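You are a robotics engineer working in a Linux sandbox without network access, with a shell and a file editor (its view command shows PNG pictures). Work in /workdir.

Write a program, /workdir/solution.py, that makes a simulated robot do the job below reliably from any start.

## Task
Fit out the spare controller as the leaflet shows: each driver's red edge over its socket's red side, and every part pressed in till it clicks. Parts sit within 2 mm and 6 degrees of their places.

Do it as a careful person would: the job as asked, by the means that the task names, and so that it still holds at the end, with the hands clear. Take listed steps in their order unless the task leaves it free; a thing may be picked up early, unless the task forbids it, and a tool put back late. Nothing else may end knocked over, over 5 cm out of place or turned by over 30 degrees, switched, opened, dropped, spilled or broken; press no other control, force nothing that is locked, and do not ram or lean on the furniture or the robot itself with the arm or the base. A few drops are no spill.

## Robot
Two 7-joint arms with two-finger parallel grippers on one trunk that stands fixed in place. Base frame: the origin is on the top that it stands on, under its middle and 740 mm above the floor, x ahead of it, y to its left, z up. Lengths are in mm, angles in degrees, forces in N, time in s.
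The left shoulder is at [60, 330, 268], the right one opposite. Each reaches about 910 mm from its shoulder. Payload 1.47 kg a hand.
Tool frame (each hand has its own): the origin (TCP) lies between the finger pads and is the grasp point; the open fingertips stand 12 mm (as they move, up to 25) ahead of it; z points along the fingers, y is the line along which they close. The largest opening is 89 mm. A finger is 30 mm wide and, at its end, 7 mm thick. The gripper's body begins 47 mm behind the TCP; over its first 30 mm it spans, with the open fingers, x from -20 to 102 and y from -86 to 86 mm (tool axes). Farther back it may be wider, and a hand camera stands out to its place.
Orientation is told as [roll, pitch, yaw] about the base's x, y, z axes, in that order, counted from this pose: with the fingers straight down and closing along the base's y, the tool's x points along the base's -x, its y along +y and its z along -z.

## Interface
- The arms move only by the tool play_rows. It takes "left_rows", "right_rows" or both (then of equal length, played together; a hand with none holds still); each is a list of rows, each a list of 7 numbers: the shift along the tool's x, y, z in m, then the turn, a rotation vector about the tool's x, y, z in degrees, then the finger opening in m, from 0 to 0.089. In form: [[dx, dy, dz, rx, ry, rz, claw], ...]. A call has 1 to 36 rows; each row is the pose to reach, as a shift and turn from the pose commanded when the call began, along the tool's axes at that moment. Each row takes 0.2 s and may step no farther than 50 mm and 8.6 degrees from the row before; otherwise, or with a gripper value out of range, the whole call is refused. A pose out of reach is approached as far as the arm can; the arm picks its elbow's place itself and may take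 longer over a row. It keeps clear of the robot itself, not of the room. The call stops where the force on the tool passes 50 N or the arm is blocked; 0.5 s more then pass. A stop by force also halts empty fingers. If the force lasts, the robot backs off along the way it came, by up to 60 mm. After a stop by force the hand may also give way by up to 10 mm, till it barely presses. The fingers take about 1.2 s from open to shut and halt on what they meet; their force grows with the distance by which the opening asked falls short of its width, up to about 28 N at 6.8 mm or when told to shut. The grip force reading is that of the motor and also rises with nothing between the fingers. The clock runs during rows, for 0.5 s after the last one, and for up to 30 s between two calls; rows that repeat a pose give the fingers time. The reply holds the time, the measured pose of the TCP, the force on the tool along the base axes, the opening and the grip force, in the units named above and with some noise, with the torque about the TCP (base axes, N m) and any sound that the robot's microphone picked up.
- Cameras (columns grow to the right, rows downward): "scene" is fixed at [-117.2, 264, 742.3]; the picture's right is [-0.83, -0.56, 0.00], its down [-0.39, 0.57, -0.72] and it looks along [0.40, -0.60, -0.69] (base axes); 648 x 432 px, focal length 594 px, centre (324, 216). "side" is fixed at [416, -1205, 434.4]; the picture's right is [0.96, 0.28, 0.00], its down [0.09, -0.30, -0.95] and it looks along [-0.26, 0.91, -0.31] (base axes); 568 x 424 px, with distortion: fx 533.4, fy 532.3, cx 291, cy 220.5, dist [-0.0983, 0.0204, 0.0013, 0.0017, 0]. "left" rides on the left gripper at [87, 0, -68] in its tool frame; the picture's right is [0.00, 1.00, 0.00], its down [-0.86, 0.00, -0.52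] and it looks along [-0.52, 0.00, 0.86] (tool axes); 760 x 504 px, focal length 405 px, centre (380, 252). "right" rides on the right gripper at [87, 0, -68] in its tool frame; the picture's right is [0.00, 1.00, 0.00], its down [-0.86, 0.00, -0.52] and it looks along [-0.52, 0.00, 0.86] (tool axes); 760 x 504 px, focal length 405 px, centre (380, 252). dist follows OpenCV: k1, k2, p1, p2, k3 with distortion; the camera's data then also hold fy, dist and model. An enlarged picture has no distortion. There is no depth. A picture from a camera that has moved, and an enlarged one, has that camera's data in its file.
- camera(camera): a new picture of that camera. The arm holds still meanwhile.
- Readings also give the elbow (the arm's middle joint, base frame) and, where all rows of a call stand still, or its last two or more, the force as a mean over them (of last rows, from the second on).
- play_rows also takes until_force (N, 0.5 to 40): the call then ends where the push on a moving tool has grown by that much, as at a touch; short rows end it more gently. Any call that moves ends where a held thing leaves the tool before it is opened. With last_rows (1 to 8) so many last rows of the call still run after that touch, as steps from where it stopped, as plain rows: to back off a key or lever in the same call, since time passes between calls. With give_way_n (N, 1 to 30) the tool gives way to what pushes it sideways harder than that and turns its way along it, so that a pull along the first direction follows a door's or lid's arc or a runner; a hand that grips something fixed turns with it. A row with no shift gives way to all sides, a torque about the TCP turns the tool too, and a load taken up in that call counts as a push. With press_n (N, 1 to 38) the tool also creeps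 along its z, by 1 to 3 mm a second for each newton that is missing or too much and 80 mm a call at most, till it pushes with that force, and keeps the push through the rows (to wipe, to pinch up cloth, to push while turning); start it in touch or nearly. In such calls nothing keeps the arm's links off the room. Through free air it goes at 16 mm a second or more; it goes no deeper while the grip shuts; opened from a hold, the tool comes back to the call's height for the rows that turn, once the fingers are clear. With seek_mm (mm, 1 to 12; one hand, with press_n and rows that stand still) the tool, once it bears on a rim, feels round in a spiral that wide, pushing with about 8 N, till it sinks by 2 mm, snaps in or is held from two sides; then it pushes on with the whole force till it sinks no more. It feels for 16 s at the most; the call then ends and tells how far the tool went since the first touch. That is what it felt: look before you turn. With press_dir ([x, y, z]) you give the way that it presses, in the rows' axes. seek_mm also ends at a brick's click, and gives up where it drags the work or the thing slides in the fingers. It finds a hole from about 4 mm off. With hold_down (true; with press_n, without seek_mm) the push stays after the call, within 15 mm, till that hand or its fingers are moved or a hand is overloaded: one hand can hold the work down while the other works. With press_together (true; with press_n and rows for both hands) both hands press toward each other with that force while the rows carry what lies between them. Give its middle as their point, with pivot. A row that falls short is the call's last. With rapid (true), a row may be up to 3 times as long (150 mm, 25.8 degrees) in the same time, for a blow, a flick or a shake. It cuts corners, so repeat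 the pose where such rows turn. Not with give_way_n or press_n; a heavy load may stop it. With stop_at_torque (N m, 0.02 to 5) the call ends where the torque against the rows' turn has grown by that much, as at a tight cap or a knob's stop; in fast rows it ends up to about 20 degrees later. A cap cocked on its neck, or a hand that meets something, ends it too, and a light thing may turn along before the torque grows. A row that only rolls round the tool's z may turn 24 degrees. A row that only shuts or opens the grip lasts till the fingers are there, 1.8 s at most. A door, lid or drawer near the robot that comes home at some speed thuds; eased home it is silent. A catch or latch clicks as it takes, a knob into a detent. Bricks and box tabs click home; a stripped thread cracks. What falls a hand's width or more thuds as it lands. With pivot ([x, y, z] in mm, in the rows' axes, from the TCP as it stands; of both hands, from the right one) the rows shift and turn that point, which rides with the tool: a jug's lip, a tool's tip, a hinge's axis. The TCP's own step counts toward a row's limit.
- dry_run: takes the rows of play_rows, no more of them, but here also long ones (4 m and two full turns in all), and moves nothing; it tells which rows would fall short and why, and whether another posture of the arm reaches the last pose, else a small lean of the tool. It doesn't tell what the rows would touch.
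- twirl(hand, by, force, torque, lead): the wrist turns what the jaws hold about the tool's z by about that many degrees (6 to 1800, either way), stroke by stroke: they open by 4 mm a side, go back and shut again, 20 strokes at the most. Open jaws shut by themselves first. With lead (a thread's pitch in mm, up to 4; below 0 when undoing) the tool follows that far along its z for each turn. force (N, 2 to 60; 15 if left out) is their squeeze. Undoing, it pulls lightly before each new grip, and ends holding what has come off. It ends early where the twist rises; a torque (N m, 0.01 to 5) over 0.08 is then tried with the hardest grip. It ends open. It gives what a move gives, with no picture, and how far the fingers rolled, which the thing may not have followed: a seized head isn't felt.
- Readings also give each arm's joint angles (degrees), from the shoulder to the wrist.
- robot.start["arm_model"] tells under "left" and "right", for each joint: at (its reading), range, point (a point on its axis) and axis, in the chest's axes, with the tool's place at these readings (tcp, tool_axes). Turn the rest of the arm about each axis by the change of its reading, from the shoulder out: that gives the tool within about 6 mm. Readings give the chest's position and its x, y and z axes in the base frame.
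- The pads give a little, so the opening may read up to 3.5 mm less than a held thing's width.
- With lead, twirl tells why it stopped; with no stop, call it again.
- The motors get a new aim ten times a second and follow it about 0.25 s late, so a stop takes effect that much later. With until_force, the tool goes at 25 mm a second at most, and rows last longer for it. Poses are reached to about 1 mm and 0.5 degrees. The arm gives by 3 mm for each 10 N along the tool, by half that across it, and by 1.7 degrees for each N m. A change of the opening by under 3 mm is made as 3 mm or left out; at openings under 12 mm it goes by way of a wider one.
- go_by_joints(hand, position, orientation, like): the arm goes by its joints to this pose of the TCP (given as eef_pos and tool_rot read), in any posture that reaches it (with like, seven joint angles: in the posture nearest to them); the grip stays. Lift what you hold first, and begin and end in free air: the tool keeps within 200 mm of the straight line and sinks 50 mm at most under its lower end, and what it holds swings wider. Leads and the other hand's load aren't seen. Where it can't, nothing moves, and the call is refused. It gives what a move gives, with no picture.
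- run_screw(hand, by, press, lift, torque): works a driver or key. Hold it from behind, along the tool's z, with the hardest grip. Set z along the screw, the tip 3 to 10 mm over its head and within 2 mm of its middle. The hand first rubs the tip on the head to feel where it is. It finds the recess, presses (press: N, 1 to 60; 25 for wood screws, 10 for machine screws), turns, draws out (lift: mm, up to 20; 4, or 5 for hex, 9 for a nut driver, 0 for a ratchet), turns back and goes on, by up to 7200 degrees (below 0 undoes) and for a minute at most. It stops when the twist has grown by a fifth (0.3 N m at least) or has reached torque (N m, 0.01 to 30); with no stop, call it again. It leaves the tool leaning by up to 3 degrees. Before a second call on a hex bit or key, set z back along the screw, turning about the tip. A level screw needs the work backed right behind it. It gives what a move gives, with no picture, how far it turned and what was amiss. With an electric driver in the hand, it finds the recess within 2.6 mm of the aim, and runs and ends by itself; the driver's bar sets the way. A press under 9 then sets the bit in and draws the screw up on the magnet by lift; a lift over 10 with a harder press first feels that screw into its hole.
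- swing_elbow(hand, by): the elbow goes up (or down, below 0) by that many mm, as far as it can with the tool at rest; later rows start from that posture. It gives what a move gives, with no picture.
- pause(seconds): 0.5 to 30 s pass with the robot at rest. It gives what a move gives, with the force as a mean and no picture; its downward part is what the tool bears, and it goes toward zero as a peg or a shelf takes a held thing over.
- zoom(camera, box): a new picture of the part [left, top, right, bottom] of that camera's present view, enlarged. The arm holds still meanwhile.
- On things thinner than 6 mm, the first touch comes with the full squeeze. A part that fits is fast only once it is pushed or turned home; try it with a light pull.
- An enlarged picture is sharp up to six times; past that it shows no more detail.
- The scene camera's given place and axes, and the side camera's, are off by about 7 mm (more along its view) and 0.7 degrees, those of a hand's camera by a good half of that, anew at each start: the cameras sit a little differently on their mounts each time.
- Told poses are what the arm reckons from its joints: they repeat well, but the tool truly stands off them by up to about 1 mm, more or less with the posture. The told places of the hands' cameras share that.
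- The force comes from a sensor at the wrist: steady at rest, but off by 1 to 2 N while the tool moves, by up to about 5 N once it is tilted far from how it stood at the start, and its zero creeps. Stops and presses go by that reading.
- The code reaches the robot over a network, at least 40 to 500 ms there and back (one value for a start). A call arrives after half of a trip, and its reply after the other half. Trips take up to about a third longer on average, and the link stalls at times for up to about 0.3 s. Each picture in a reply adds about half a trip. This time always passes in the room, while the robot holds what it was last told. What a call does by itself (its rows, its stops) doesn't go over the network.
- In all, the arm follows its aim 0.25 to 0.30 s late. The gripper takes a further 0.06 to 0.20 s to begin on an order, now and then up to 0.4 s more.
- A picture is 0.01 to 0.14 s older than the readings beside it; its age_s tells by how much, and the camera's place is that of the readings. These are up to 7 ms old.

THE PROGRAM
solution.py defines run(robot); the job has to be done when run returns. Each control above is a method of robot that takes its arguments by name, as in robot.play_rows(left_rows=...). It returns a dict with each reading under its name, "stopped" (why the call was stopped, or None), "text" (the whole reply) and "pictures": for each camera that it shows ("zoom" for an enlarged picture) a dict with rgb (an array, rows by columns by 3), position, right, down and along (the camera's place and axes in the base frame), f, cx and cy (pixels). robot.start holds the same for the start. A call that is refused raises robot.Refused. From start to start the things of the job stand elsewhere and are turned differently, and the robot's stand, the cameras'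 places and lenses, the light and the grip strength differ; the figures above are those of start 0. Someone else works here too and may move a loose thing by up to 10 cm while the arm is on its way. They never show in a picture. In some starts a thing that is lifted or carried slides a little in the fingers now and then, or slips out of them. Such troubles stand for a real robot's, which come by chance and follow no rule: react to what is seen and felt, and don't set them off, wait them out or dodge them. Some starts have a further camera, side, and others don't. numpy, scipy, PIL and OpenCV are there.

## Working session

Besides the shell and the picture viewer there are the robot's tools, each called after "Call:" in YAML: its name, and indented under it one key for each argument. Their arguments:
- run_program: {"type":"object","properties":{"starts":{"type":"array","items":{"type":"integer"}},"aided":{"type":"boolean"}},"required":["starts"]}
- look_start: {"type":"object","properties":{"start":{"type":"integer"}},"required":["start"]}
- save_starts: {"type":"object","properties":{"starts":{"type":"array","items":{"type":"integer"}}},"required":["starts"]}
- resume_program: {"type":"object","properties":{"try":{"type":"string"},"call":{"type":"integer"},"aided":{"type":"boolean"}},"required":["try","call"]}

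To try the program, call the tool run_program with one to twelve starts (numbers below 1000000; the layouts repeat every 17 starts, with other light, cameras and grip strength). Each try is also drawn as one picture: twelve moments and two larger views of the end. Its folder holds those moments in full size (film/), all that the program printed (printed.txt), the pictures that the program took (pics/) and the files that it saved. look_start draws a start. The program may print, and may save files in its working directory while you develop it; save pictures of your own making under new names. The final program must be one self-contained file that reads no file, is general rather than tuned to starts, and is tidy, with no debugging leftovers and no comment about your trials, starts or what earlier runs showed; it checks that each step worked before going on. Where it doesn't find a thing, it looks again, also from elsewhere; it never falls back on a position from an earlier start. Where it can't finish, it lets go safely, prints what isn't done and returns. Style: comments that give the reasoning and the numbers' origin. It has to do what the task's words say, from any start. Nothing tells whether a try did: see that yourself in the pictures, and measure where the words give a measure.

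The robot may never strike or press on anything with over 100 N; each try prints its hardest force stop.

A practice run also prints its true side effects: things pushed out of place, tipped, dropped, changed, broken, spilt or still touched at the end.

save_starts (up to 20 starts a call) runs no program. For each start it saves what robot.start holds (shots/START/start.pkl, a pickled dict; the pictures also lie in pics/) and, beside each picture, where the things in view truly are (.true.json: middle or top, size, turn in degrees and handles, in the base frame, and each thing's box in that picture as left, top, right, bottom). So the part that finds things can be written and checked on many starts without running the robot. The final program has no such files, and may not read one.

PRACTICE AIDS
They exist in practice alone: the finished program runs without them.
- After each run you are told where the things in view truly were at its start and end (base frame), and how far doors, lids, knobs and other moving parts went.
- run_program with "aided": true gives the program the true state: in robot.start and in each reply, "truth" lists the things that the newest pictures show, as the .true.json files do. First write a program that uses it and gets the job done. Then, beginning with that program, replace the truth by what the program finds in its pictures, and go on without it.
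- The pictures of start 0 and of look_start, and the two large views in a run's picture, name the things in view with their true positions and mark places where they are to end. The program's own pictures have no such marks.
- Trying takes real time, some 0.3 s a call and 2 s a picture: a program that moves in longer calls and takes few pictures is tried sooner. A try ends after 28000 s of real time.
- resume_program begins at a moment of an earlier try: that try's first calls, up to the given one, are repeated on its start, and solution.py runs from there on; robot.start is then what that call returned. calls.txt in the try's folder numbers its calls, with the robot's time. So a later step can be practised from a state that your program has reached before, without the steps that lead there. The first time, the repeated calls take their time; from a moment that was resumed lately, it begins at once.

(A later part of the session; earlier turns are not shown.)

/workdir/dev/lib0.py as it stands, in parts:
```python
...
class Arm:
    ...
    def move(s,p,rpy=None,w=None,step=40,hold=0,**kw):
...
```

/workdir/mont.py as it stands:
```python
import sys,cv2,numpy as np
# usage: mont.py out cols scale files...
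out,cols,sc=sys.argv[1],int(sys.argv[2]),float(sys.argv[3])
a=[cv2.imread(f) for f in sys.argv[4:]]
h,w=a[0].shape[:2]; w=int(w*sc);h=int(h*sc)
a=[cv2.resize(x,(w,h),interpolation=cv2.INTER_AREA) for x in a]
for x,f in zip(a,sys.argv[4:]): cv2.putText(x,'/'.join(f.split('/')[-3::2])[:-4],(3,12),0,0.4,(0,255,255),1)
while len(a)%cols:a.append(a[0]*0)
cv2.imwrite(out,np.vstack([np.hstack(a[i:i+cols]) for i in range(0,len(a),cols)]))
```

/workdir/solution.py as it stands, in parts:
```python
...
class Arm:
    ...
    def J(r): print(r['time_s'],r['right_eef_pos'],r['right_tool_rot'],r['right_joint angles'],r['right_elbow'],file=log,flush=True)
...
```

```bash
cd /workdir; d=$(ls -d runs/*_start8 | tail -1); ls $d; cat $d/log.txt | grep -v -E '^(left|chest)'
```

```text
calls.txt
film
film.png
log.txt
pics
printed.txt
solution.py
3.2 [300.4, -559.9, 280.4] [0.0, 0.0, 90.2] [-48.6, -28.7, 4.0, 135.1, 2.0, 73.5, 44.2] [0.1, -257.1, 550.1]
6.6 [300.0, -330.0, 179.4] [0.2, -0.1, -179.9] [-10.7, -47.4, 10.4, 162.6, 8.2, 64.7, -7.3] [-116.0, -287.1, 504.1]
11.3 [279.9, -330.1, 179.9] [-0.2, -0.1, -180.0] [81.5, -40.9, -55.5, 145.0, 144.0, -65.9, -129.7] [77.9, -504.0, 508.9]
.1, 0.1, -0.1]
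right_eef_pos: [279.9, -330.1, 179.9]
right_tool_rot: [-0.2, -0.1, -180.0]
right_contact_force: [0.1, 0.1, -0.4]
right_torque: [-0.02, 0.02, 0.0]
right_width: 29.9
right_grip_force: 0.1
right_joint angles: [81.5, -40.9, -55.5, 145.0, 144.0, -65.9, -129.7]
right_elbow: [77.9, -504.0, 508.9]
head pan, tilt: [-52.6, 53.3]
12.9 [280.1, -330.9, 90.0] [0.3, 0.0, 180.0] [89.9, -32.1, -71.4, 152.5, 136.9, -48.0, -126.3] [109.8, -471.0, 525.0]
   dry [280, -330, 36] 180 every row is in reach
14.8 [228.8, -330.6, 89.3] [0.3, 0.2, 180.0] [77.9, -37.3, -56.1, 162.8, 137.6, -48.9, -120.9] [69.9, -490.1, 519.0]
   dry [229, -330, 36] 180 every row is in reach
16.6 [229.1, -249.7, 89.8] [0.5, 0.1, 180.0] [95.1, -23.4, -54.8, 156.6, 150.1, -41.7, -114.1] [110.9, -413.9, 548.9]
   dry [229, -250, 36] 180 every row is in reach
18.7 [199.9, -330.0, 89.9] [0.1, 0.1, 180.0] [73.8, -42.6, -48.8, 168.3, 138.8, -50.9, -117.4] [49.8, -506.9, 507.0]
   dry [200, -330, 36] 180 every row is in reach
20.6 [190.1, -258.8, 89.2] [0.5, 0.1, -180.0] [88.6, -29.6, -42.2, 164.1, 150.3, -43.0, -106.9] [92.1, -442.1, 542.0]
   dry [190, -259, 36] 180 every row is in reach
22.4 [146.6, -202.0, 89.2] [0.4, 0.2, -180.0] [98.2, -21.4, -31.6, 161.2, 161.8, -39.0, -97.2] [96.9, -391.2, 557.0]
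   dry [146, -202, 36] 180 every row is in reach
24.3 [140.4, -245.1, 89.7] [0.1, 0.0, 180.0] [92.1, -33.0, -29.0, 169.0, 157.2, -42.9, -95.7] [90.1, -450.0, 539.2]
   dry [139, -252, 36] 180 right hand would fall short: row 4, 5, 6 (row 4: the arm would meet the robot's body; short by 9.0 mm and 0.0 degrees; no clear posture reaches the last pose from here; it does with the tool turned by [-11.0, 11.0, 0.0] degrees about the base axes)
26.1 [190.1, -199.6, 89.5] [0.4, 0.0, -180.0] [100.6, -17.5, -45.4, 155.7, 159.7, -38.9, -107.3] [107.2, -374.9, 558.8]
   dry [190, -200, 36] 180 every row is in reach
29.0 [135.5, -81.1, 90.1] [0.3, -0.2, 179.9] [175.5, -16.7, -92.2, 141.0, 154.6, -41.5, -77.1] [150.0, -283.9, 548.1]
   dry [136, -81, 36] 180 right hand would fall short: row 1, 2, 3, 4, 5, 6 (row 1: joint 1 at its end (1 is at the shoulder); short by 5.0 mm and 0.0 degrees; another posture of the arm reaches the last pose)
31.4 [280.3, -160.3, 89.9] [0.1, -0.2, 179.9] [144.7, -30.5, -90.4, 139.9, 137.6, -48.8, -94.6] [211.8, -373.1, 520.0]
   dry [280, -160, 36] 180 every row is in reach
35.0 [387.8, -258.8, 90.2] [0.3, 0.0, 179.9] [129.0, -61.6, -88.2, 131.7, 113.0, -73.0, -102.2] [261.9, -496.8, 409.2]
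   dry [388, -260, 36] 180 every row is in reach
37.8 [278.9, -449.1, 90.6] [0.2, 0.2, 179.9] [77.2, -66.9, -77.0, 151.9, 112.1, -75.6, -130.9] [50.9, -600.1, 394.0]
   dry [280, -450, 36] 180 every row is in reach
39.7 [229.0, -448.6, 90.7] [0.2, 0.4, 180.0] [65.6, -67.6, -71.1, 160.8, 114.6, -74.8, -133.2] [-4.0, -591.1, 395.1]
   dry [229, -450, 36] 180 every row is in reach
43.1 [400.2, -554.8, 91.0] [0.3, 0.1, 180.0] [93.2, -70.3, -90.9, 114.1, 107.4, -81.3, -154.1] [128.3, -603.1, 366.0]
   dry [400, -555, 36] 180 every row is in reach
46.5 [201.2, -600.0, 91.5] [0.3, 0.1, 180.0] [50.8, -72.4, -81.6, 140.3, 107.4, -81.7, -168.8] [-75.0, -577.0, 364.0]
   dry [200, -600, 36] 180 every row is in reach
48.8 [111.0, -587.0, 90.5] [0.3, 0.2, 179.9] [32.6, -87.9, -76.2, 150.9, 102.8, -94.6, -175.6] [-158.8, -530.0, 290.9]
   dry [81, -584, 36] 180 right hand would fall short: row 2, 3, 4, 5, 6, 7 (row 2: joint 6, 7 at its end (1 is at the shoulder); short by 8.0 mm and 0.0 degrees; another posture of the arm reaches the last pose)
51.2 [229.7, -449.7, 89.5] [0.0, -0.3, 180.0] [64.7, -62.7, -71.7, 159.5, 116.7, -70.8, -136.0] [-2.9, -580.1, 416.9]
   dry [229, -450, 36] 180 every row is in reach
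53.3 [228.6, -350.2, 89.4] [-0.1, -0.1, -180.0] [82.7, -53.1, -62.5, 165.3, 125.9, -60.9, -112.3] [77.9, -554.0, 463.2]
   dry [229, -350, 36] 180 every row is in reach
55.5 [280.4, -330.3, 180.5] [-0.3, -0.1, 180.0] [90.8, -52.0, -57.5, 146.7, 136.4, -73.4, -118.2] [106.9, -543.1, 471.1]
63.1 [280.7, -331.2, 180.3] [0.1, 0.3, 180.0] [-81.6, -40.9, 55.1, 145.2, -143.8, -65.8, 129.2] [77.8, -156.0, 509.0]

64.7 [279.9, -328.9, 90.2] [-0.1, -0.4, 180.0] [-90.4, -32.5, 72.2, 152.2, -136.9, -48.3, 126.6] [111.0, -186.0, 524.1]
   dry [280, -330, 36] 180 every row is in reach
66.9 [228.0, -328.5, 90.2] [0.0, -0.2, 179.9] [-69.4, -30.5, 51.9, 161.2, -145.3, -44.6, 132.0] [56.0, -201.9, 537.0]
   dry [229, -330, 36] 180 every row is in reach
69.8 [228.0, -447.8, 89.9] [0.0, -0.3, 180.0] [-92.0, -12.2, 50.3, 151.1, -165.0, -37.9, 125.7] [100.9, -303.2, 562.2]
   dry [229, -450, 36] 180 every row is in reach
72.6 [85.8, -576.8, 90.7] [0.0, -0.4, -180.0] [-176.7, -3.3, 91.0, 142.1, -175.4, -37.9, 90.6] [81.0, -381.1, 561.0]
   dry [81, -584, 36] 180 right hand would fall short: row 1, 2, 3, 4, 5, 6 (row 1: joint 1, 5 at its end (1 is at the shoulder); short by 8.0 mm and 0.0 degrees; another posture of the arm reaches the last pose)
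76.4 [398.9, -555.3, 90.6] [0.1, -0.1, 179.9] [-167.0, -44.8, 112.0, 110.3, -131.4, -60.3, 103.4] [286.0, -327.9, 461.8]
   dry [400, -555, 36] 180 every row is in reach
80.5 [229.4, -250.5, 90.2] [0.1, 0.0, 179.9] [-65.0, -48.7, 65.2, 161.5, -126.7, -58.2, 134.8] [16.0, -123.0, 478.0]
   dry [229, -250, 36] 180 every row is in reach
83.1 [190.2, -259.1, 90.0] [0.0, 0.3, 180.0] [-26.5, -28.7, 39.5, 163.9, -152.9, -42.0, 168.6] [-19.0, -253.1, 545.0]
   dry [190, -259, 36] 180 right hand would fall short: row 6 (row 6: the arm would meet the robot's body; short by 8.0 mm and 0.0 degrees; another posture of the arm reaches the last pose)
84.8 [187.9, -258.6, 90.3] [0.0, 0.2, 179.9] [-26.2, -29.2, 39.4, 164.3, -152.6, -42.2, 168.5] [-22.2, -253.0, 543.9]
   dry [139, -252, 36] 180 right hand would fall short: row 1, 2, 3, 4, 5, 6, 7, 8 (row 1: the arm would meet the robot's body; short by 9.0 mm and 0.0 degrees; no clear posture reaches the last pose from here; it does with the tool turned by [-11.0, 11.0, 0.0] degrees about t
86.6 [189.6, -200.1, 89.9] [0.2, 0.1, 180.0] [-31.4, -31.0, 58.5, 158.7, -142.3, -45.4, 174.5] [-25.2, -225.0, 533.1]
   dry [190, -200, 36] 180 every row is in reach
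88.9 [137.7, -84.6, 88.9] [0.3, 0.3, -180.0] [-34.4, -68.0, 78.3, 150.0, -111.4, -76.4, 175.9] [-131.8, -135.9, 388.0]
   dry [136, -81, 36] 180 every row is in reach
92.0 [279.9, -330.8, 88.6] [-0.3, -0.2, -179.9] [-93.7, -38.1, 72.7, 153.5, -131.3, -51.8, 119.2] [120.9, -164.9, 508.0]
   dry [280, -330, 36] 180 every row is in reach
```

```bash
cd /workdir
cat > dev/cal0.py <<'E'
import cv2,json,glob,numpy as np,pickle
from scipy.spatial.transform import Rotation as Rot
from scipy.optimize import least_squares
def load(f):
    j=json.load(open(f[:-4]+'.json')); j['rgb']=cv2.imread(f)[...,::-1].copy(); return j
def cam(p,d):
    R=np.array([p['right'],p['down'],p['along']]).T; u,_,v=np.linalg.svd(R); R=u@v
    return np.array(p['position'])+R@d[:3], R@Rot.from_rotvec(np.radians(d[3:6])).as_matrix()
def proj(p,d,X):
    c,R=cam(p,d); q=(X-c)@R; return q[...,:2]/q[...,2:]*p['f']+[p['cx'],p['cy']]
def plane(p,d,uv,z):
    c,R=cam(p,d); r=np.c_[(uv-[p['cx'],p['cy']])/p['f'],np.ones(len(uv))]@R.T; return c+r*((z-c[2])/r[:,2:])
def holes(p):
    a=p['rgb'].astype(float); red=((a[...,0]>1.9*a[...,1])&(a[...,0]>130)&(a[...,1]<1.35*a[...,2]+10)).astype(np.uint8)
    n,l,st,ce=cv2.connectedComponentsWithStats(1-red,connectivity=4); out=[]
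    for i in range(1,n):
        if 8<st[i,4]<1500: out.append(ce[i]+.5)
    return np.array(out)
if __name__=='__main__':
    fs=sorted(glob.glob('runs/005_start0/pics/*zoom.png'))+['runs/004_start0/pics/011_zoom.png','runs/004_start0/pics/013_zoom.png']
    P=[load(f) for f in fs]; obs=[]
    for p in P:
        h=holes(p); X=plane(p,np.zeros(6),h,20); k=(abs(X[:,0]-280)<16)&(abs(X[:,1]+295)<75); h=h[k];X=X[k]
        s=np.round((X[:,1]+294)/27.).astype(int); H=[];I=[]
        for i in set(s):
            m=np.where(s==i)[0]
            if len(m)==8:
                m=m[np.argsort(X[m,0])]; H+=list(h[m]); I+=[(j-3.5,i) for j in range(8)]
                print(i,X[m].mean(0).round(1),end=' ')
        print(); obs.append((p,np.array(H),np.array(I)))
    def f(v):
        r=[]
        for p,H,I in obs:
            if not len(H): continue
            L=np.c_[I[:,0]*v[9],I[:,1]*v[10],0*I[:,0]]; X=Rot.from_euler('z',v[11],degrees=True).apply(L)+v[6:9]
            r+=list((proj(p,v,X)-H).ravel())
        return np.array(r+list(v[:3]/3))
    r=least_squares(f,[0]*6+[280,-294,20,2.54,27,0],loss='soft_l1'); print(r.x.round(3),np.std(r.fun)); pickle.dump(r.x,open('dev/cal0.pkl','wb'))
E
python3 dev/cal0.py
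```

```text
0 [ 279.2 -297.9   20. ] 1 [ 279.2 -268.7   20. ] -1 [ 279.2 -327.    20. ] -2 [ 279.3 -356.1   20. ] 
0 [ 278.5 -296.4   20. ] -1 [ 278.4 -325.5   20. ] -2 [ 278.4 -354.6   20. ] 
-2 [ 278.7 -357.6   20. ] 
0 [ 279.5 -298.1   20. ] 1 [ 279.4 -269.    20. ] -1 [ 279.5 -327.2   20. ] -2 [ 279.6 -356.3   20. ] 
0 [ 279.5 -298.1   20. ] 1 [ 279.5 -268.9   20. ] 
[-2.33000e-01  1.81300e+00  9.29000e-01 -1.23000e-01  4.50000e-02
  4.39000e-01  2.77697e+02 -2.98098e+02  2.07850e+01  2.40600e+00
  2.89760e+01 -4.52000e-01] 0.17909197314971273
```

```bash
cd /workdir; cat dev/lib0.py > solution.py; cat >> solution.py <<'E'
def proj(p,X):
    d=np.array(X,float)-p['position']; z=d@p['along']
    return np.array([p['cx']+p['f']*(d@p['right'])/z,p['cy']+p['f']*(d@p['down'])/z])
def run(robot):
    a=Arm(robot); shots=[]
    def zoom(tag,X,k):
        R=a.mR; along=R@[-0.5185,0,0.855]; down=R@[-0.855,0,-0.5185]
        p=dict(position=a.mp+R@[87,0,-68],along=along,down=down,right=R[:,1],f=405.2,cx=380,cy=252)
        u,v=proj(p,X); w,h=380/k,252/k
        u=min(max(u,w),760-w); v=min(max(v,h),504-h)
        r=robot.zoom(camera='right',box=[float(u-w),float(v-h),float(u+w),float(v+h)])
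        shots.append((tag,r['pictures']['zoom'],a.last['right_eef_pos'],a.last['right_tool_rot'],a.last['right_width']))
    def mv(p,r,**k): a.move(p,r,hold=2,**k)
    mv([300,-560,280],[0,0,90])
    mv([300,-300,130],[0,0,90])
    for yaw in [90,135,180,225,270]:
        mv([290,-300,110],[0,0,yaw]); zoom('board',[260,-300,15],1.5)
    for yaw in [225,180,135]:
        mv([290,-300,75],[0,0,yaw])
        zoom('board',[280,-300,15],3.5);zoom('board',[229,-265,15],4);zoom('board',[229,-345,15],4);zoom('board',[280,-225,15],3.5);zoom('board',[280,-375,15],3.5)
    mv([340,-280,110],[0,-25,180]); zoom('board',[280,-260,15],3);zoom('board',[229,-330,15],3)
    mv([280,-150,110],[0,0,180])
    for yaw in [90,135,180,225,270]:
        mv([250,-130,60],[0,0,yaw]); zoom('blue',[241,-130,16],5); zoom('gold',[189,-130,16],6)
    mv([290,-130,70],[0,-25,180]); zoom('blue',[241,-130,16],6)
    mv([241,-180,80],[0,-25,90]); zoom('blue',[241,-130,16],6)
    mv([300,-300,130],[0,0,180])
    for yaw in [100,160,220,260]:
        mv([300,-470,85],[0,0,yaw]); zoom('red',[283,-473,16],5); zoom('relay',[326,-487,22],4);zoom('yellow',[239,-458,16],5)
    for yaw in [270,180,135,90,0]:
        mv([370,-396,110],[0,0,yaw]); zoom('bridge',[391,-396,22],1.2)
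    mv([370,-560,120],[0,-25,90]); zoom('bridge',[391,-460,22],2.5)
    mv([400,-560,110],[0,-25,140]); zoom('bridge',[391,-460,22],2.5)
    pickle.dump(shots,open('shots.pkl','wb'))
E
```

```text
(no output)
```

Call:
run_program:
  starts: [0]

```text
start 0: the program ran to its end; ended at 102 s after 84 calls; force stops 0; side effects: none; picture: runs/008_start0/film.png
truly, at the start (base frame, mm): blue stepper driver middle [137.0, -131.0, 16.0], turned -90.0 degrees; blue stepper driver middle [188.0, -80.0, 16.0], turned -90.0 degrees; blue stepper driver middle [241.0, -130.0, 16.0], turned -90.0 degrees; gold stepper driver middle [189.0, -130.0, 16.0], turned -90.0 degrees; gold stepper driver middle [136.0, -81.0, 16.0], turned -90.0 degrees; red fuse middle [283.0, -473.0, 15.0], turned -108.0 degrees; blue fuse middle [195.0, -444.0, 15.0], turned -108.0 degrees; yellow fuse middle [239.0, -458.0, 15.0], turned -108.0 degrees; bed relay middle [326.0, -487.0, 22.0], turned -108.0 degrees; fan bridge middle [391.0, -396.0, 22.0], turned -91.0 degrees; carriage leaflet middle [549.0, 188.0, 133.0], turned -90.0 degrees; carriage wheel middle [230.0, -12.0, 17.0], turned -90.0 degrees; thumb nut middle [266.0, 160.0, 41.0], turned -90.0 degrees; wheel stand middle [230.0, -12.0, 9.0], turned -90.0 degrees; carriage wheel middle [266.0, 160.0, 19.0], turned -90.0 degrees; front plate middle [236.0, 188.0, 38.0], turned -90.0 degrees
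truly, at the end (base frame, mm): blue stepper driver middle [137.0, -131.0, 16.0], turned -90.0 degrees; blue stepper driver middle [188.0, -80.0, 16.0], turned -90.0 degrees; blue stepper driver middle [241.0, -130.0, 16.0], turned -90.0 degrees; gold stepper driver middle [189.0, -130.0, 16.0], turned -90.0 degrees; gold stepper driver middle [136.0, -81.0, 16.0], turned -90.0 degrees; red fuse middle [283.0, -473.0, 15.0], turned -108.0 degrees; blue fuse middle [195.0, -444.0, 15.0], turned -108.0 degrees; yellow fuse middle [239.0, -458.0, 15.0], turned -108.0 degrees; bed relay middle [326.0, -487.0, 22.0], turned -108.0 degrees; fan bridge middle [391.0, -396.0, 22.0], turned -91.0 degrees; fuse stand middle [261.0, -466.0, 7.0], turned -108.0 degrees; controller leaflet middle [576.0, -372.0, 133.0], turned -92.0 degrees; carriage leaflet middle [549.0, 188.0, 133.0], turned -90.0 degrees; carriage wheel middle [230.0, -12.0, 17.0], turned -90.0 degrees; thumb nut middle [266.0, 160.0, 41.0], turned -90.0 degrees; wheel stand middle [230.0, -12.0, 9.0], turned -90.0 degrees
```

```bash
cd /workdir
cat > dev/cal1.py <<'E'
import sys; sys.path.insert(0,'dev')
from cal0 import *
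S=pickle.load(open('runs/008_start0/shots.pkl','rb'))
obs=[]
for n,(tag,p,*_) in enumerate(S):
    if tag!='board': continue
    h=holes(p)
    if not len(h): continue
    X=plane(p,np.zeros(6),h,20); k=(abs(X[:,0]-280)<16)&(abs(X[:,1]+295)<75); h=h[k];X=X[k]
    s=np.round((X[:,1]+294)/29.).astype(int); H=[];I=[]
    for i in set(s):
        m=np.where(s==i)[0]
        if len(m)==8:
            m=m[np.argsort(X[m,0])]; H+=list(h[m]); I+=[(j-3.5,i) for j in range(8)]
    if H: obs.append((n,p,np.array(H),np.array(I)))
def f(v,show=False):
    r=[]
    for n,p,H,I in obs:
        L=np.c_[I[:,0]*v[9],I[:,1]*v[10],0*I[:,0]]; X=Rot.from_euler('z',v[11],degrees=True).apply(L)+v[6:9]
        e=(proj(p,v,X)-H)*405/p['f']; r+=list(e.ravel())
        if show: print(n,len(H),e.mean(0).round(2),e.std(0).round(2))
    return np.array(r+list(v[:3]/30))
r=least_squares(f,[0]*6+[280,-294,20,2.54,27,0],loss='soft_l1'); print(r.x.round(3),np.std(r.fun)); f(r.x,1); pickle.dump(r.x,open('dev/cal0.pkl','wb'))
print([(i,s[0]) for i,s in enumerate(S) if i==0 or s[0]!=S[i-1][0]])
for i,s in enumerate(S): cv2.imwrite(f'pics/s{i:02d}.png',s[1]['rgb'][...,::-1])
E
python3 dev/cal1.py
```

```text
[-1.41600e+00  2.11300e+00  2.62700e+00  1.56000e-01  4.93000e-01
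  6.90000e-02  2.77354e+02 -2.98482e+02  1.98050e+01  2.38600e+00
  2.88810e+01  7.80000e-02] 0.2869977330163079
0 32 [ 0.45 -0.47] [0.15 0.07]
1 24 [ 0.25 -0.06] [0.1  0.05]
2 16 [-0.47  0.02] [0.1  0.15]
3 32 [0.12 0.  ] [0.1  0.09]
4 24 [-0.14  0.5 ] [0.13 0.09]
5 16 [ 0.45 -0.52] [0.03 0.07]
8 8 [ 0.09 -0.32] [0.06 0.03]
10 24 [-0.02  0.  ] [0.08 0.18]
13 8 [-0.32  0.17] [0.03 0.04]
15 24 [-0.31  0.28] [0.04 0.05]
18 16 [-0.23  0.21] [0.03 0.05]
19 8 [-0.27  0.09] [0.05 0.05]
20 24 [-0.12  0.06] [0.11 0.05]
21 24 [ 0.01 -0.03] [0.06 0.06]
[(0, 'board'), (22, 'blue'), (23, 'gold'), (24, 'blue'), (25, 'gold'), (26, 'blue'), (27, 'gold'), (28, 'blue'), (29, 'gold'), (30, 'blue'), (31, 'gold'), (32, 'blue'), (34, 'red'), (35, 'relay'), (36, 'yellow'), (37, 'red'), (38, 'relay'), (39, 'yellow'), (40, 'red'), (41, 'relay'), (42, 'yellow'), (43, 'red'), (44, 'relay'), (45, 'yellow'), (46, 'bridge')]
```

```bash
cd /workdir; python3 mont.py pics/m1.png 2 1 pics/s{20,21,32,33,51,52}.png
```

```text
(no output)
```

View /workdir/pics/m1.png

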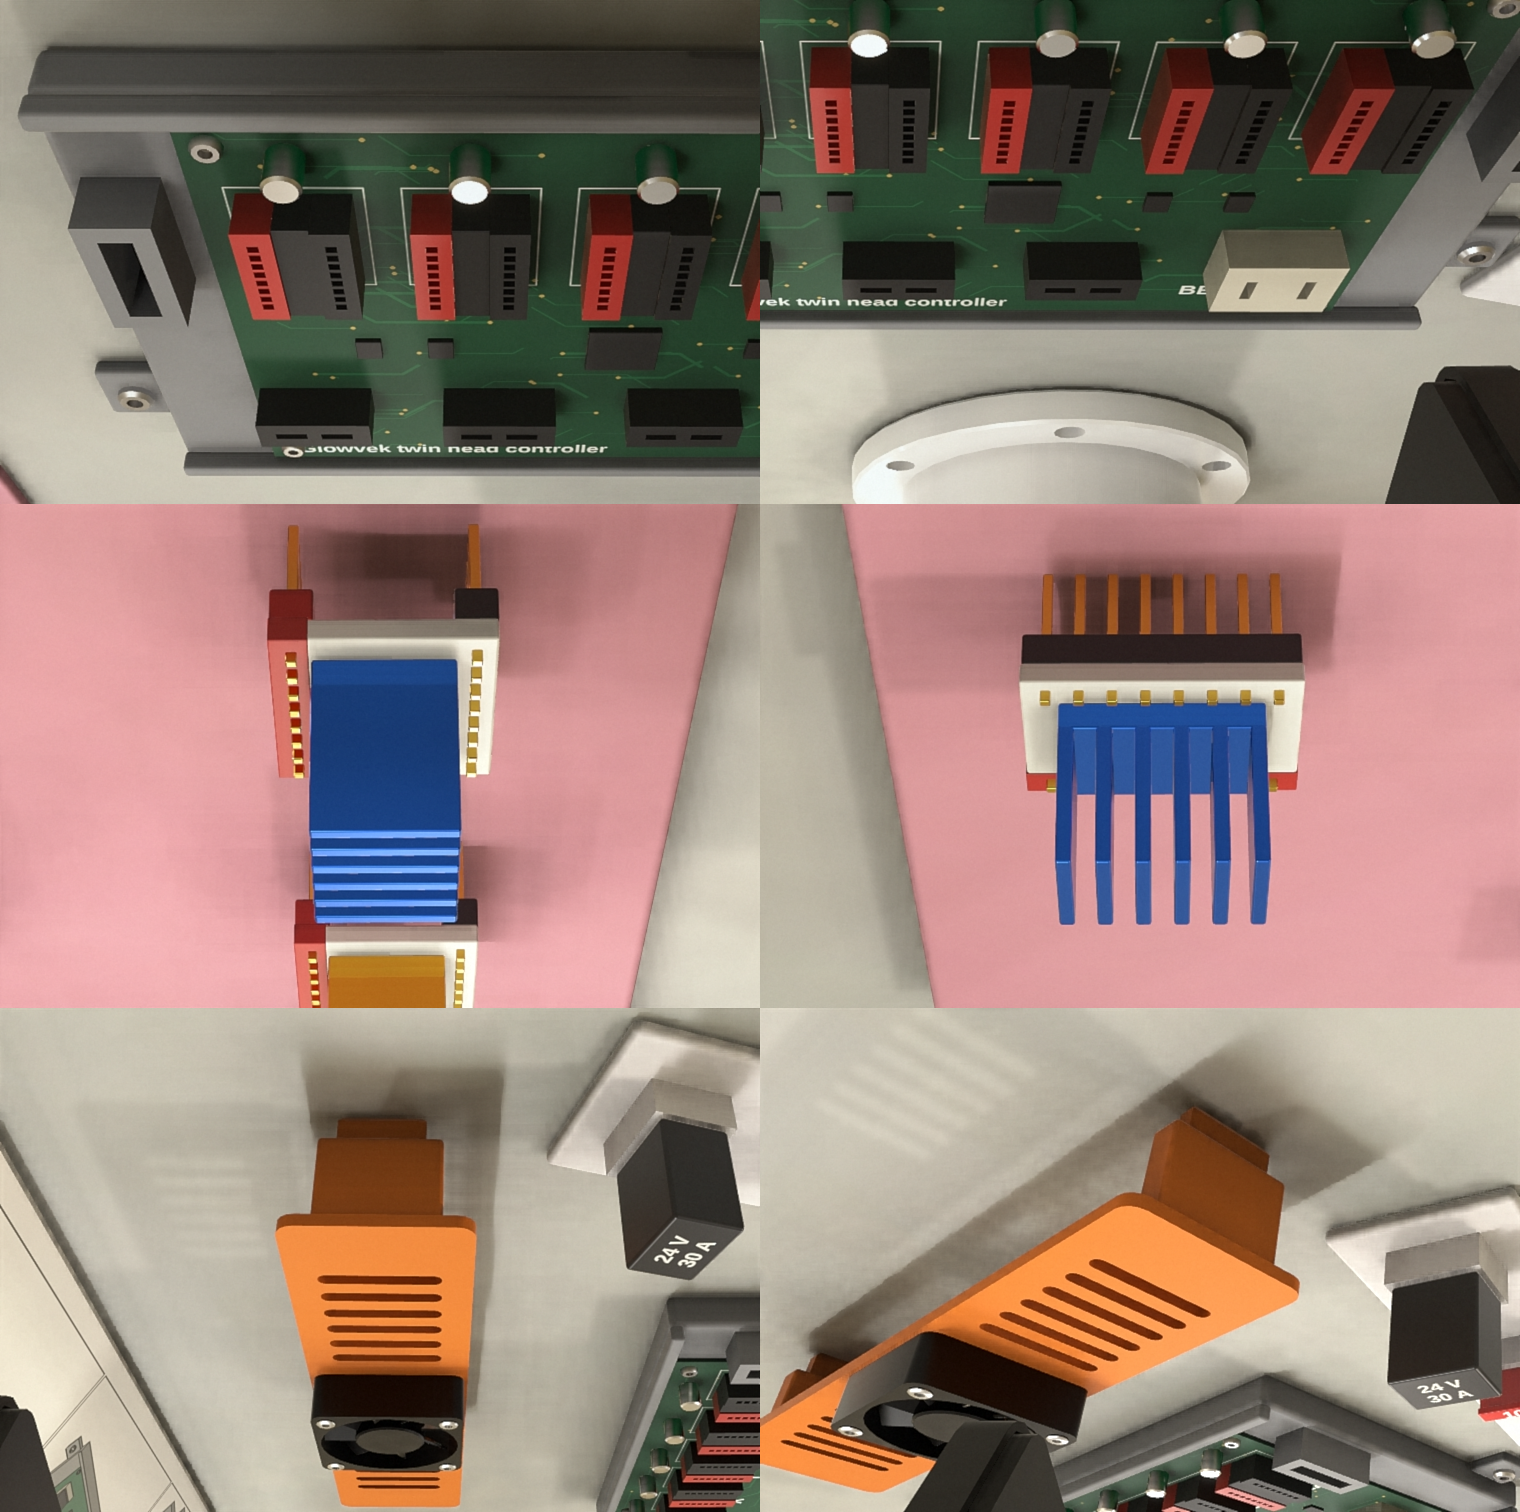

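```bash
cd /workdir; mkdir -p src; cat > src/10_geometry.py <<'E'
import itertools

import cv2
import numpy as np
from scipy.optimize import least_squares
from scipy.spatial.transform import Rotation

# ---------------------------------------------------------------- geometry
# Poses are 4 x 4 matrices in the base frame; lengths are mm, angles degrees.

TOOL_DOWN = np.diag([-1.0, 1.0, -1.0])  # the tool's axes at roll = pitch = yaw = 0


def pose(position=(0, 0, 0), rotation=np.eye(3)):
    matrix = np.eye(4)
    matrix[:3, :3], matrix[:3, 3] = rotation, position
    return matrix


def turn(x=0.0, y=0.0, z=0.0):
    """Rotation matrix of a rotation vector."""
    return Rotation.from_rotvec([x, y, z], degrees=True).as_matrix()


def turn_of(rotation):
    return Rotation.from_matrix(rotation[:3, :3]).as_rotvec(degrees=True)


def nudge(six):
    """Pose of a shift and a rotation vector."""
    return pose(six[:3], turn(*six[3:6]))


def inverse(matrix):
    return pose(-matrix[:3, :3].T @ matrix[:3, 3], matrix[:3, :3].T)


def apply(matrix, points):
    return np.asarray(points, float) @ matrix[:3, :3].T + matrix[:3, 3]


def shifted(matrix, by):
    return pose(matrix[:3, 3] + by, matrix[:3, :3])


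def tool_pose(position, rpy):
    return pose(position, Rotation.from_euler("xyz", rpy, degrees=True).as_matrix() @ TOOL_DOWN)


def tool_rpy(matrix):
    return Rotation.from_matrix(matrix[:3, :3] @ TOOL_DOWN).as_euler("xyz", degrees=True)


def yaw_of(matrix):
    """Heading of a pose's y axis, counted from the base's y."""
    return np.degrees(np.arctan2(-matrix[0, 1], matrix[1, 1]))


def wrap(angle, period=360.0):
    return (angle + period / 2) % period - period / 2


def gap(a, b):
    """Distance and angle between two poses."""
    return np.linalg.norm(a[:3, 3] - b[:3, 3]), np.linalg.norm(turn_of(a[:3, :3].T @ b[:3, :3]))


E
cat > src/20_shapes.py <<'E'
# ---------------------------------------------------------------- shapes
# Every thing is a set of boxes, measured from close pictures of it.

PAINT = {  # rough RGB of an upward face; only the direction of a difference is used
    "red": (205, 45, 40), "blue": (35, 95, 200), "gold": (205, 140, 35), "yellow": (220, 180, 30),
    "orange": (230, 120, 40), "white": (225, 220, 205), "cream": (200, 192, 160),
    "black": (55, 53, 52), "hole": (14, 12, 12), "green": (45, 100, 60), "grey": (135, 133, 138),
    "brass": (215, 140, 60), "steel": (170, 170, 170), "pink": (220, 150, 155),
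    "stand": (200, 192, 188), "finger": (36, 34, 32),
}
SIDE_SHADE = 0.6  # light comes from above, so upright faces are darker


def box(paint, x, y, z, at=(0, 0)):
    """A box of width x and y about `at`, spanning the heights z."""
    return (at[0] - x / 2, at[1] - y / 2, z[0]), (at[0] + x / 2, at[1] + y / 2, z[1]), paint


def opening(x, y, z, at):
    """A hole in a top face, as a dark film on it."""
    return box("hole", x, y, (z, z + 0.01), at)


class Shape:
    """Boxes in a thing's own frame, with sample points along their edges."""

    def __init__(self, boxes, spacing=1.0):
        self.low = np.array([b[0] for b in boxes], float)
        self.high = np.array([b[1] for b in boxes], float)
        self.paints = np.array([b[2] for b in boxes])
        self.colours = np.array([PAINT[b[2]] for b in boxes], float)
        rows = []
        for index, size in enumerate(self.high - self.low):
            for axis in np.flatnonzero(size > 0.3):
                count = int(np.clip(round(size[axis] / spacing), 1, 24))
                others = [a for a in range(3) if a != axis]
                for corner in itertools.product(*[(0, 1) if size[a] > 0.3 else (1,) for a in others]):
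                    for step in range(count):
                        share = np.zeros(3)
                        share[others], share[axis] = corner, (step + 0.5) / count
                        rows.append((index, axis, size[axis] / count / 2, *share))
        rows = np.array(rows)
        self.owner, self.half, self.share = rows[:, 0].astype(int), rows[:, 2], rows[:, 3:]
        self.tangents = np.eye(3)[rows[:, 1].astype(int)]
        self.points = self.low[self.owner] + self.share * (self.high - self.low)[self.owner]
        self.corners = np.array(list(itertools.product(*zip(self.low.min(0), self.high.max(0)))))
        self.middle = self.corners.mean(0)

    def cast(self, place, origin, rays):
        """Where rays first meet the shape: distance (inf for a miss), box and the face's normal."""
        start = apply(inverse(place), origin)
        local = rays @ place[:3, :3]
        local = np.where(np.abs(local) < 1e-9, 1e-9, local)
        enter = np.full((len(rays), len(self.low)), -np.inf)
        leave = -enter
        axis = np.zeros(enter.shape, int)
        for a in range(3):
            one = (self.low[:, a] - start[a]) / local[:, a:a + 1]
            two = (self.high[:, a] - start[a]) / local[:, a:a + 1]
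            near = np.minimum(one, two)
            axis[near > enter] = a
            enter, leave = np.maximum(enter, near), np.minimum(leave, np.maximum(one, two))
        enter[(enter > leave) | (enter < 0)] = np.inf
        first = enter.argmin(1)
        each = np.arange(len(rays))
        return enter[each, first], first, place[:3, :3].T[axis[each, first]]


E
cat > src/30_fitting.py <<'E'
# ---------------------------------------------------------------- pictures and model fitting

class View:
    """A picture with its camera; `mount` corrects the told camera pose (in the camera's axes)."""

    def __init__(self, picture, mount=np.zeros(6)):
        self.rgb = np.ascontiguousarray(picture["rgb"][..., :3])
        self.f = float(picture["f"])
        # Pixel centres lie at whole numbers here, at halves in the camera's data.
        self.centre = np.array([picture["cx"], picture["cy"]], float) - 0.5
        if np.any(picture.get("dist", 0)):
            told = np.array([[self.f, 0, self.centre[0]], [0, picture.get("fy", self.f), self.centre[1]], [0, 0, 1]])
            ideal = np.array([[self.f, 0, self.centre[0]], [0, self.f, self.centre[1]], [0, 0, 1]])
            self.rgb = cv2.undistort(self.rgb, told, np.array(picture["dist"], float), None, ideal)
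        self.size = np.array(self.rgb.shape[1::-1])
        self.smooth = cv2.GaussianBlur(self.rgb.astype(np.float32), (0, 0), 0.8)
        axes = np.array([picture["right"], picture["down"], picture["along"]], float).T
        self.told = pose(picture["position"], Rotation.from_matrix(axes).as_matrix())
        self.remount(mount)

    def remount(self, mount):
        self.place = self.told @ nudge(mount)
        self.eye = self.place[:3, 3]

    def project(self, points):
        local = (np.asarray(points, float) - self.eye) @ self.place[:3, :3]
        return local[..., :2] / np.maximum(local[..., 2:], 1.0) * self.f + self.centre

    def scale(self, points):
        """Pixels to the mm at these points."""
        return self.f / np.maximum((np.asarray(points, float) - self.eye) @ self.place[:3, 2], 1.0)

    def rays(self, pixels):
        flat = (np.asarray(pixels, float) - self.centre) / self.f
        rays = np.concatenate([flat, np.ones(flat.shape[:-1] + (1,))], -1) @ self.place[:3, :3].T
        return rays / np.linalg.norm(rays, axis=-1, keepdims=True)

    def on_level(self, pixels, z):
        rays = self.rays(pixels)
        return self.eye + rays * (z - self.eye[2]) / np.minimum(rays[..., 2:], -1e-3)

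    def inside(self, pixels, margin=0):
        return np.all((pixels >= margin) & (pixels <= self.size - 1 - margin), axis=-1)

    def colours(self, pixels):
        flat = pixels.reshape(len(pixels), -1, 2).astype(np.float32)
        found = cv2.remap(self.smooth, flat, None, cv2.INTER_LINEAR, borderMode=cv2.BORDER_REPLICATE)
        return found.reshape(pixels.shape[:-1] + (3,))


class Edges:
    """The edge samples of a shape that a view should show, with the colour step expected at each.

    `around` lists (shape, pose) of things that may hide it or lie behind it."""

    def __init__(self, view, shape, place, around=()):
        points = apply(place, shape.points)
        pixels = view.project(points)
        along = view.project(points + shape.tangents @ place[:3, :3].T * 0.1) - pixels
        length = np.linalg.norm(along, axis=1)
        scale = view.scale(points)
        index = np.flatnonzero(view.inside(pixels, 4) & (length > 0.03 * scale))
        normals = along[index, ::-1] * [-1, 1] / length[index, None]
        distance = np.linalg.norm(points[index] - view.eye, axis=1)
        sides = [self._beside(view, pixels[index] + normals * s * 0.04 * scale[index, None], shape, place, around)
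                 for s in (-1, 1)]
        (far_a, colour_a), (far_b, colour_b) = sides
        step = np.where((np.isfinite(far_a) & np.isfinite(far_b))[:, None], colour_b - colour_a, np.nan)
        strength = np.linalg.norm(step, axis=1)
        keep = (np.abs(np.minimum(far_a, far_b) - distance) < 0.35) & ~(strength < 15)
        self.index, self.normals = index[keep], normals[keep]
        self.pixels, self.scale = pixels[self.index], scale[self.index]
        self.reach = shape.half[self.index] * length[self.index] * 10
        # A step between two faces of one paint has no sure sign, nor has one to an unknown ground.
        hue_a, hue_b = (c / np.linalg.norm(c, axis=1, keepdims=True) for c in (colour_a, colour_b))
        ratio = np.abs(np.log(colour_a.sum(1) / colour_b.sum(1)))
        sure = np.isfinite(strength) & ((np.linalg.norm(hue_a - hue_b, axis=1) > 0.2) | (ratio > 0.7))
        self.sure = sure[keep]
        self.step = np.where(sure[:, None], step / np.maximum(strength, 1)[:, None], 0)[keep]

    @staticmethod
    def _beside(view, pixels, shape, place, around):
        rays = view.rays(pixels)
        far, colour = np.full(len(rays), np.inf), np.ones((len(rays), 3))
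        for other, at in [(shape, place), *around]:
            distance, first, normal = other.cast(at, view.eye, rays)
            shade = SIDE_SHADE + (1 - SIDE_SHADE) * np.abs(normal[:, 2:])
            nearer = distance < far
            far[nearer], colour[nearer] = distance[nearer], (other.colours[first] * shade)[nearer]
        return far, colour

    def response(self, change, level):
        """How much like the expected edge a colour change is, from 0 to 1.

        It counts relative to the brightness, so that edges between dark faces count too."""
        extra = (slice(None),) + (None,) * (change.ndim - 2)
        signed = np.maximum((change * self.step[extra]).sum(-1), 0)
        size = np.where(self.sure[extra], signed, np.linalg.norm(change, axis=-1)) / (level + 40)
        return size / (size + 0.15)

    def match(self, view, within):
        """The nearest good edge along each normal within so many mm: offsets in pixels, and weights."""
        span = np.maximum(within * self.scale, 1.5)
        half = int(np.ceil(span.max())) + 2
        offsets = np.arange(-half - 1, half + 2.0)
        along = self.normals[:, ::-1] * [1, -1] * self.reach[:, None]
        line = self.pixels[:, None] + offsets[:, None] * self.normals[:, None]
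        profile = np.mean([view.colours(line + along[:, None] * s) for s in (-0.7, -0.35, 0, 0.35, 0.7)], axis=0)
        change = profile[:, 2:] - profile[:, :-2]
        response = self.response(change, profile[:, 1:-1].mean(-1))
        slope = np.linalg.norm(change, axis=-1)
        offsets = offsets[2:-2]
        peak = (slope[:, 1:-1] >= slope[:, 2:]) & (slope[:, 1:-1] > slope[:, :-2])
        worth = response[:, 1:-1] * peak * np.exp(-(offsets / span[:, None]) ** 2) * (np.abs(offsets) <= span[:, None])
        best = worth.argmax(1)
        each = np.arange(len(best))
        before, top, after = (slope[each, best + k] for k in range(3))
        fraction = 0.5 * (before - after) / np.minimum(before - 2 * top + after, -1e-6)
        weight = np.where(worth[each, best] > 0.1, response[each, best + 1], 0)
        return offsets[best] + np.clip(fraction, -0.5, 0.5), weight


def misfit(view, edges, points, offsets):
    """Distances in mm from the projected samples to the edges found."""
    moved = ((view.project(points) - edges.pixels) * edges.normals).sum(1)
    return (moved - offsets) / edges.scale


def support(views, shape, place, around=()):
    """Share of the expected edges that the views show where they should be."""
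    total = count = 0
    for view in views:
        edges = Edges(view, shape, place, around)
        if len(edges.index):
            offsets, weight = edges.match(view, 0.4)
            slack = np.maximum(0.25 * edges.scale, 1.0)
            total += (np.minimum(weight / 0.5, 1) * np.exp(-(offsets / slack) ** 2)).sum()
            count += len(weight)
    return total / max(count, 20)


def refine(views, shape, place, spread, axes=np.eye(3), around=(), steps=(1.0, 0.6, 0.4, 0.3), expected=None):
    """Fit a pose to the edges in the views.

    `spread` is how far it may lie from `expected` (the first guess if left out), as three shifts
    and three turns along `axes`; `steps` are the shrinking search widths in mm."""
    expected = place if expected is None else expected
    frame = pose(apply(expected, shape.middle), axes)
    local = inverse(frame) @ expected
    spread = np.asarray(spread, float)
    offset = inverse(frame) @ place @ inverse(local)
    six = np.r_[offset[:3, 3], turn_of(offset)]
    for within in steps:
        place = frame @ nudge(six) @ local
        found = []
        for view in views:
            edges = Edges(view, shape, place, around)
            if len(edges.index):
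                found.append((view, edges, *edges.match(view, within)))
        if not found:
            break
        weight = np.concatenate([item[3] for item in found])

        def errors(six):
            at = frame @ nudge(six) @ local
            return np.concatenate([misfit(view, edges, apply(at, shape.points[edges.index]), offsets)
                                   for view, edges, offsets, _ in found])

        for _ in range(4):
            error = errors(six)
            slopes = np.array([(errors(six + d) - error) / 0.01 for d in np.eye(6) * 0.01]).T
            # Samples along one edge err together, so each counts as good to 0.3 mm only.
            trust = weight / (1 + (error / (0.25 * within)) ** 2) / 0.3 ** 2
            six = six - np.linalg.solve(slopes.T @ (slopes * trust[:, None]) + np.diag(spread ** -2),
                                        slopes.T @ (trust * error) + six / spread ** 2)
    return frame @ nudge(six) @ local


def sweep(view, shape, guesses, radius, directions, around=(), keep=4):
    """Slide each guessed pose by up to `radius` mm along two directions; the best-fitting results."""
    scale = view.scale(apply(guesses[0], shape.middle))
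    shrink = min(1.0, 3.5 / scale)  # 0.3 mm pixels are fine enough to get within refine's reach
    small = cv2.resize(view.rgb, None, fx=shrink, fy=shrink, interpolation=cv2.INTER_AREA).astype(np.float32)
    small = cv2.GaussianBlur(small, (0, 0), 0.9)
    across, down = (cv2.Sobel(small, -1, *d, ksize=1) for d in ((1, 0), (0, 1)))
    half = int(np.ceil(radius * scale * shrink))
    stack = np.pad(np.dstack([across, down, small.mean(-1)]), ((half + 2,) * 2, (half + 2,) * 2, (0, 0)))
    windows = np.lib.stride_tricks.sliding_window_view(stack, (2 * half + 1,) * 2, axis=(0, 1))
    results = []
    for guess in guesses:
        edges = Edges(view, shape, guess, around)
        if len(edges.index) < 15:
            continue
        columns, rows = np.round((edges.pixels + 0.5) * shrink - 0.5).astype(int).T + 2
        patch = np.moveaxis(windows[rows, columns], 1, -1)
        normals = edges.normals.astype(np.float32)[:, None, None]
        change = patch[..., :3] * normals[..., :1] + patch[..., 3:6] * normals[..., 1:]
        score = edges.response(change, patch[..., 6]).mean(0).astype(np.float32)
        middle = apply(guess, shape.middle)
        slopes = (view.project(middle + directions) - view.project(middle)).T
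        for row, column in np.argwhere((score == cv2.dilate(score, np.ones((5, 5)))) & (score > 0.9 * score.max())):
            amounts = np.linalg.lstsq(slopes, (np.array([column, row]) - half) / shrink, rcond=None)[0]
            results.append((score[row, column], shifted(guess, amounts @ directions)))
    results.sort(key=lambda result: -result[0])
    return [place for _, place in results[:keep]]


E
cat > dev/build.py <<'E'
import glob,sys,types
def source(upto='99'):
    return ''.join(open(f).read() for f in sorted(glob.glob('/workdir/src/[0-9]*.py')) if f.split('/')[-1][:2]<=upto)
E
cat > dev/fitmodel.py <<'E'
import sys,pickle; sys.path.insert(0,'/workdir/dev')
from build import source
exec(source('30'))
np.set_printoptions(precision=2,suppress=True,linewidth=160)
def draw(view,shape,place,around=(),img=None):
    im=view.rgb[...,::-1].copy() if img is None else img
    e=Edges(view,shape,place,around)
    if not len(e.index): return im
    o,w=e.match(view,0.3)
    t=e.normals[:,::-1]*[1,-1]*e.reach[:,None]*0.6
    for p,d,ww in zip(e.pixels,t,w):
        cv2.line(im,tuple(np.round((p-d)*16).astype(int)),tuple(np.round((p+d)*16).astype(int)),(0,255,0) if ww>0.2 else (255,0,255),1,cv2.LINE_AA,4)
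    return im
def sheet(ims,out,cols=2,sc=1):
    ims=[cv2.resize(i,None,fx=sc,fy=sc,interpolation=cv2.INTER_AREA) for i in ims]
    while len(ims)%cols: ims.append(ims[0]*0)
    cv2.imwrite(out,np.vstack([np.hstack(ims[i:i+cols]) for i in range(0,len(ims),cols)]))
def fit(views,make,par,place,fixed=(),steps=(1.5,1,1,.7,.5,.4,.3,.25),spacing=1.0,mount=None,freemount=False,vs=(0.3,0.05),posesig=(9,9,9,.01,.01,9),around=()):
    """joint fit of model parameters, one pose and small per-view camera nudges"""
    keys=[k for k in par if k not in fixed]; nk=len(keys)
    x=np.r_[[par[k] for k in keys],np.zeros(6),mount,np.zeros(6*len(views))]; x0=x.copy()
    sig=np.r_[[3]*nk,posesig,([4]*3+[.5]*3) if freemount else [1e-3]*6,([vs[0]]*3+[vs[1]]*3)*len(views)]
    def un(x):
        p={**par,**dict(zip(keys,x))}; b=make(p)
        for i,v in enumerate(views): v.remount(x[nk+6:nk+12]+x[nk+12+6*i:nk+18+6*i])
        return p,b,place@nudge(x[nk:nk+6])
    for within in steps:
        p,b,T=un(x); sh=Shape(b,spacing); F=[]
        for v in views:
            e=Edges(v,sh,T,around)
            if len(e.index): F.append((v,e,*e.match(v,within)))
        w=np.concatenate([f[3] for f in F])
        def err(x):
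            p,b,T=un(x); lo=np.array([q[0] for q in b]);hi=np.array([q[1] for q in b]); P=apply(T,lo[sh.owner]+sh.share*(hi-lo)[sh.owner])
            return np.concatenate([misfit(v,e,P[e.index],o) for v,e,o,_ in F])
        r=err(x); J=np.array([(err(x+d)-r)/.001 for d in np.eye(len(x))*.001]).T
        dx=np.zeros(len(x))
        for _ in range(6):
            tr=w/(1+((r+J@dx)/(.25*within))**2)/.15**2
            dx=-np.linalg.solve(J.T@(J*tr[:,None])+np.diag(sig**-2.),J.T@(tr*r)+(x-x0)/sig**2)
        x=x+dx
    p,b,T=un(x); r=err(x)
    print('rms',np.median(abs(r[w>.2]))*1.48,'pose',T[:3,3],turn_of(T),'mount',x[nk+6:nk+12])
    print({k:round(float(v),2) for k,v in p.items()})
    return p,Shape(b,spacing),T,x[nk+6:nk+12],x[nk+12:].reshape(-1,6)
S=pickle.load(open('/workdir/runs/008_start0/shots.pkl','rb'))
E
cat > dev/m_board.py <<'E'
exec(open('/workdir/dev/fitmodel.py').read())
M=np.array([-1.4,2.1,2.6,.156,.49,.07])
# ortho mosaics at z=20 for first guesses
ims=[]
for z in [20,8]:
    v=View(S[2][1],M); g=np.mgrid[330:200:-.25,-200:-400:-.25]; P=np.dstack([g[0],g[1],g[0]*0+z])
    im=v.colours(v.project(P))[...,::-1].astype(np.uint8).copy()
    for y in range(-200,-400,-10): cv2.putText(im,str(y+298),(int((-200-y)*4)-6,10),0,.3,(0,255,255),1); cv2.line(im,(int((-200-y)*4),12),(int((-200-y)*4),18),(0,255,255))
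    for x in range(330,200,-10): cv2.putText(im,str(x),(0,int((330-x)*4)+3),0,.3,(0,255,255),1); cv2.line(im,(20,int((330-x)*4)),(26,int((330-x)*4)),(0,255,255))
    ims.append(im)
sheet(ims,'pics/m1.png',2)
E
python3 dev/m_board.py
```

```text
(no output)
```

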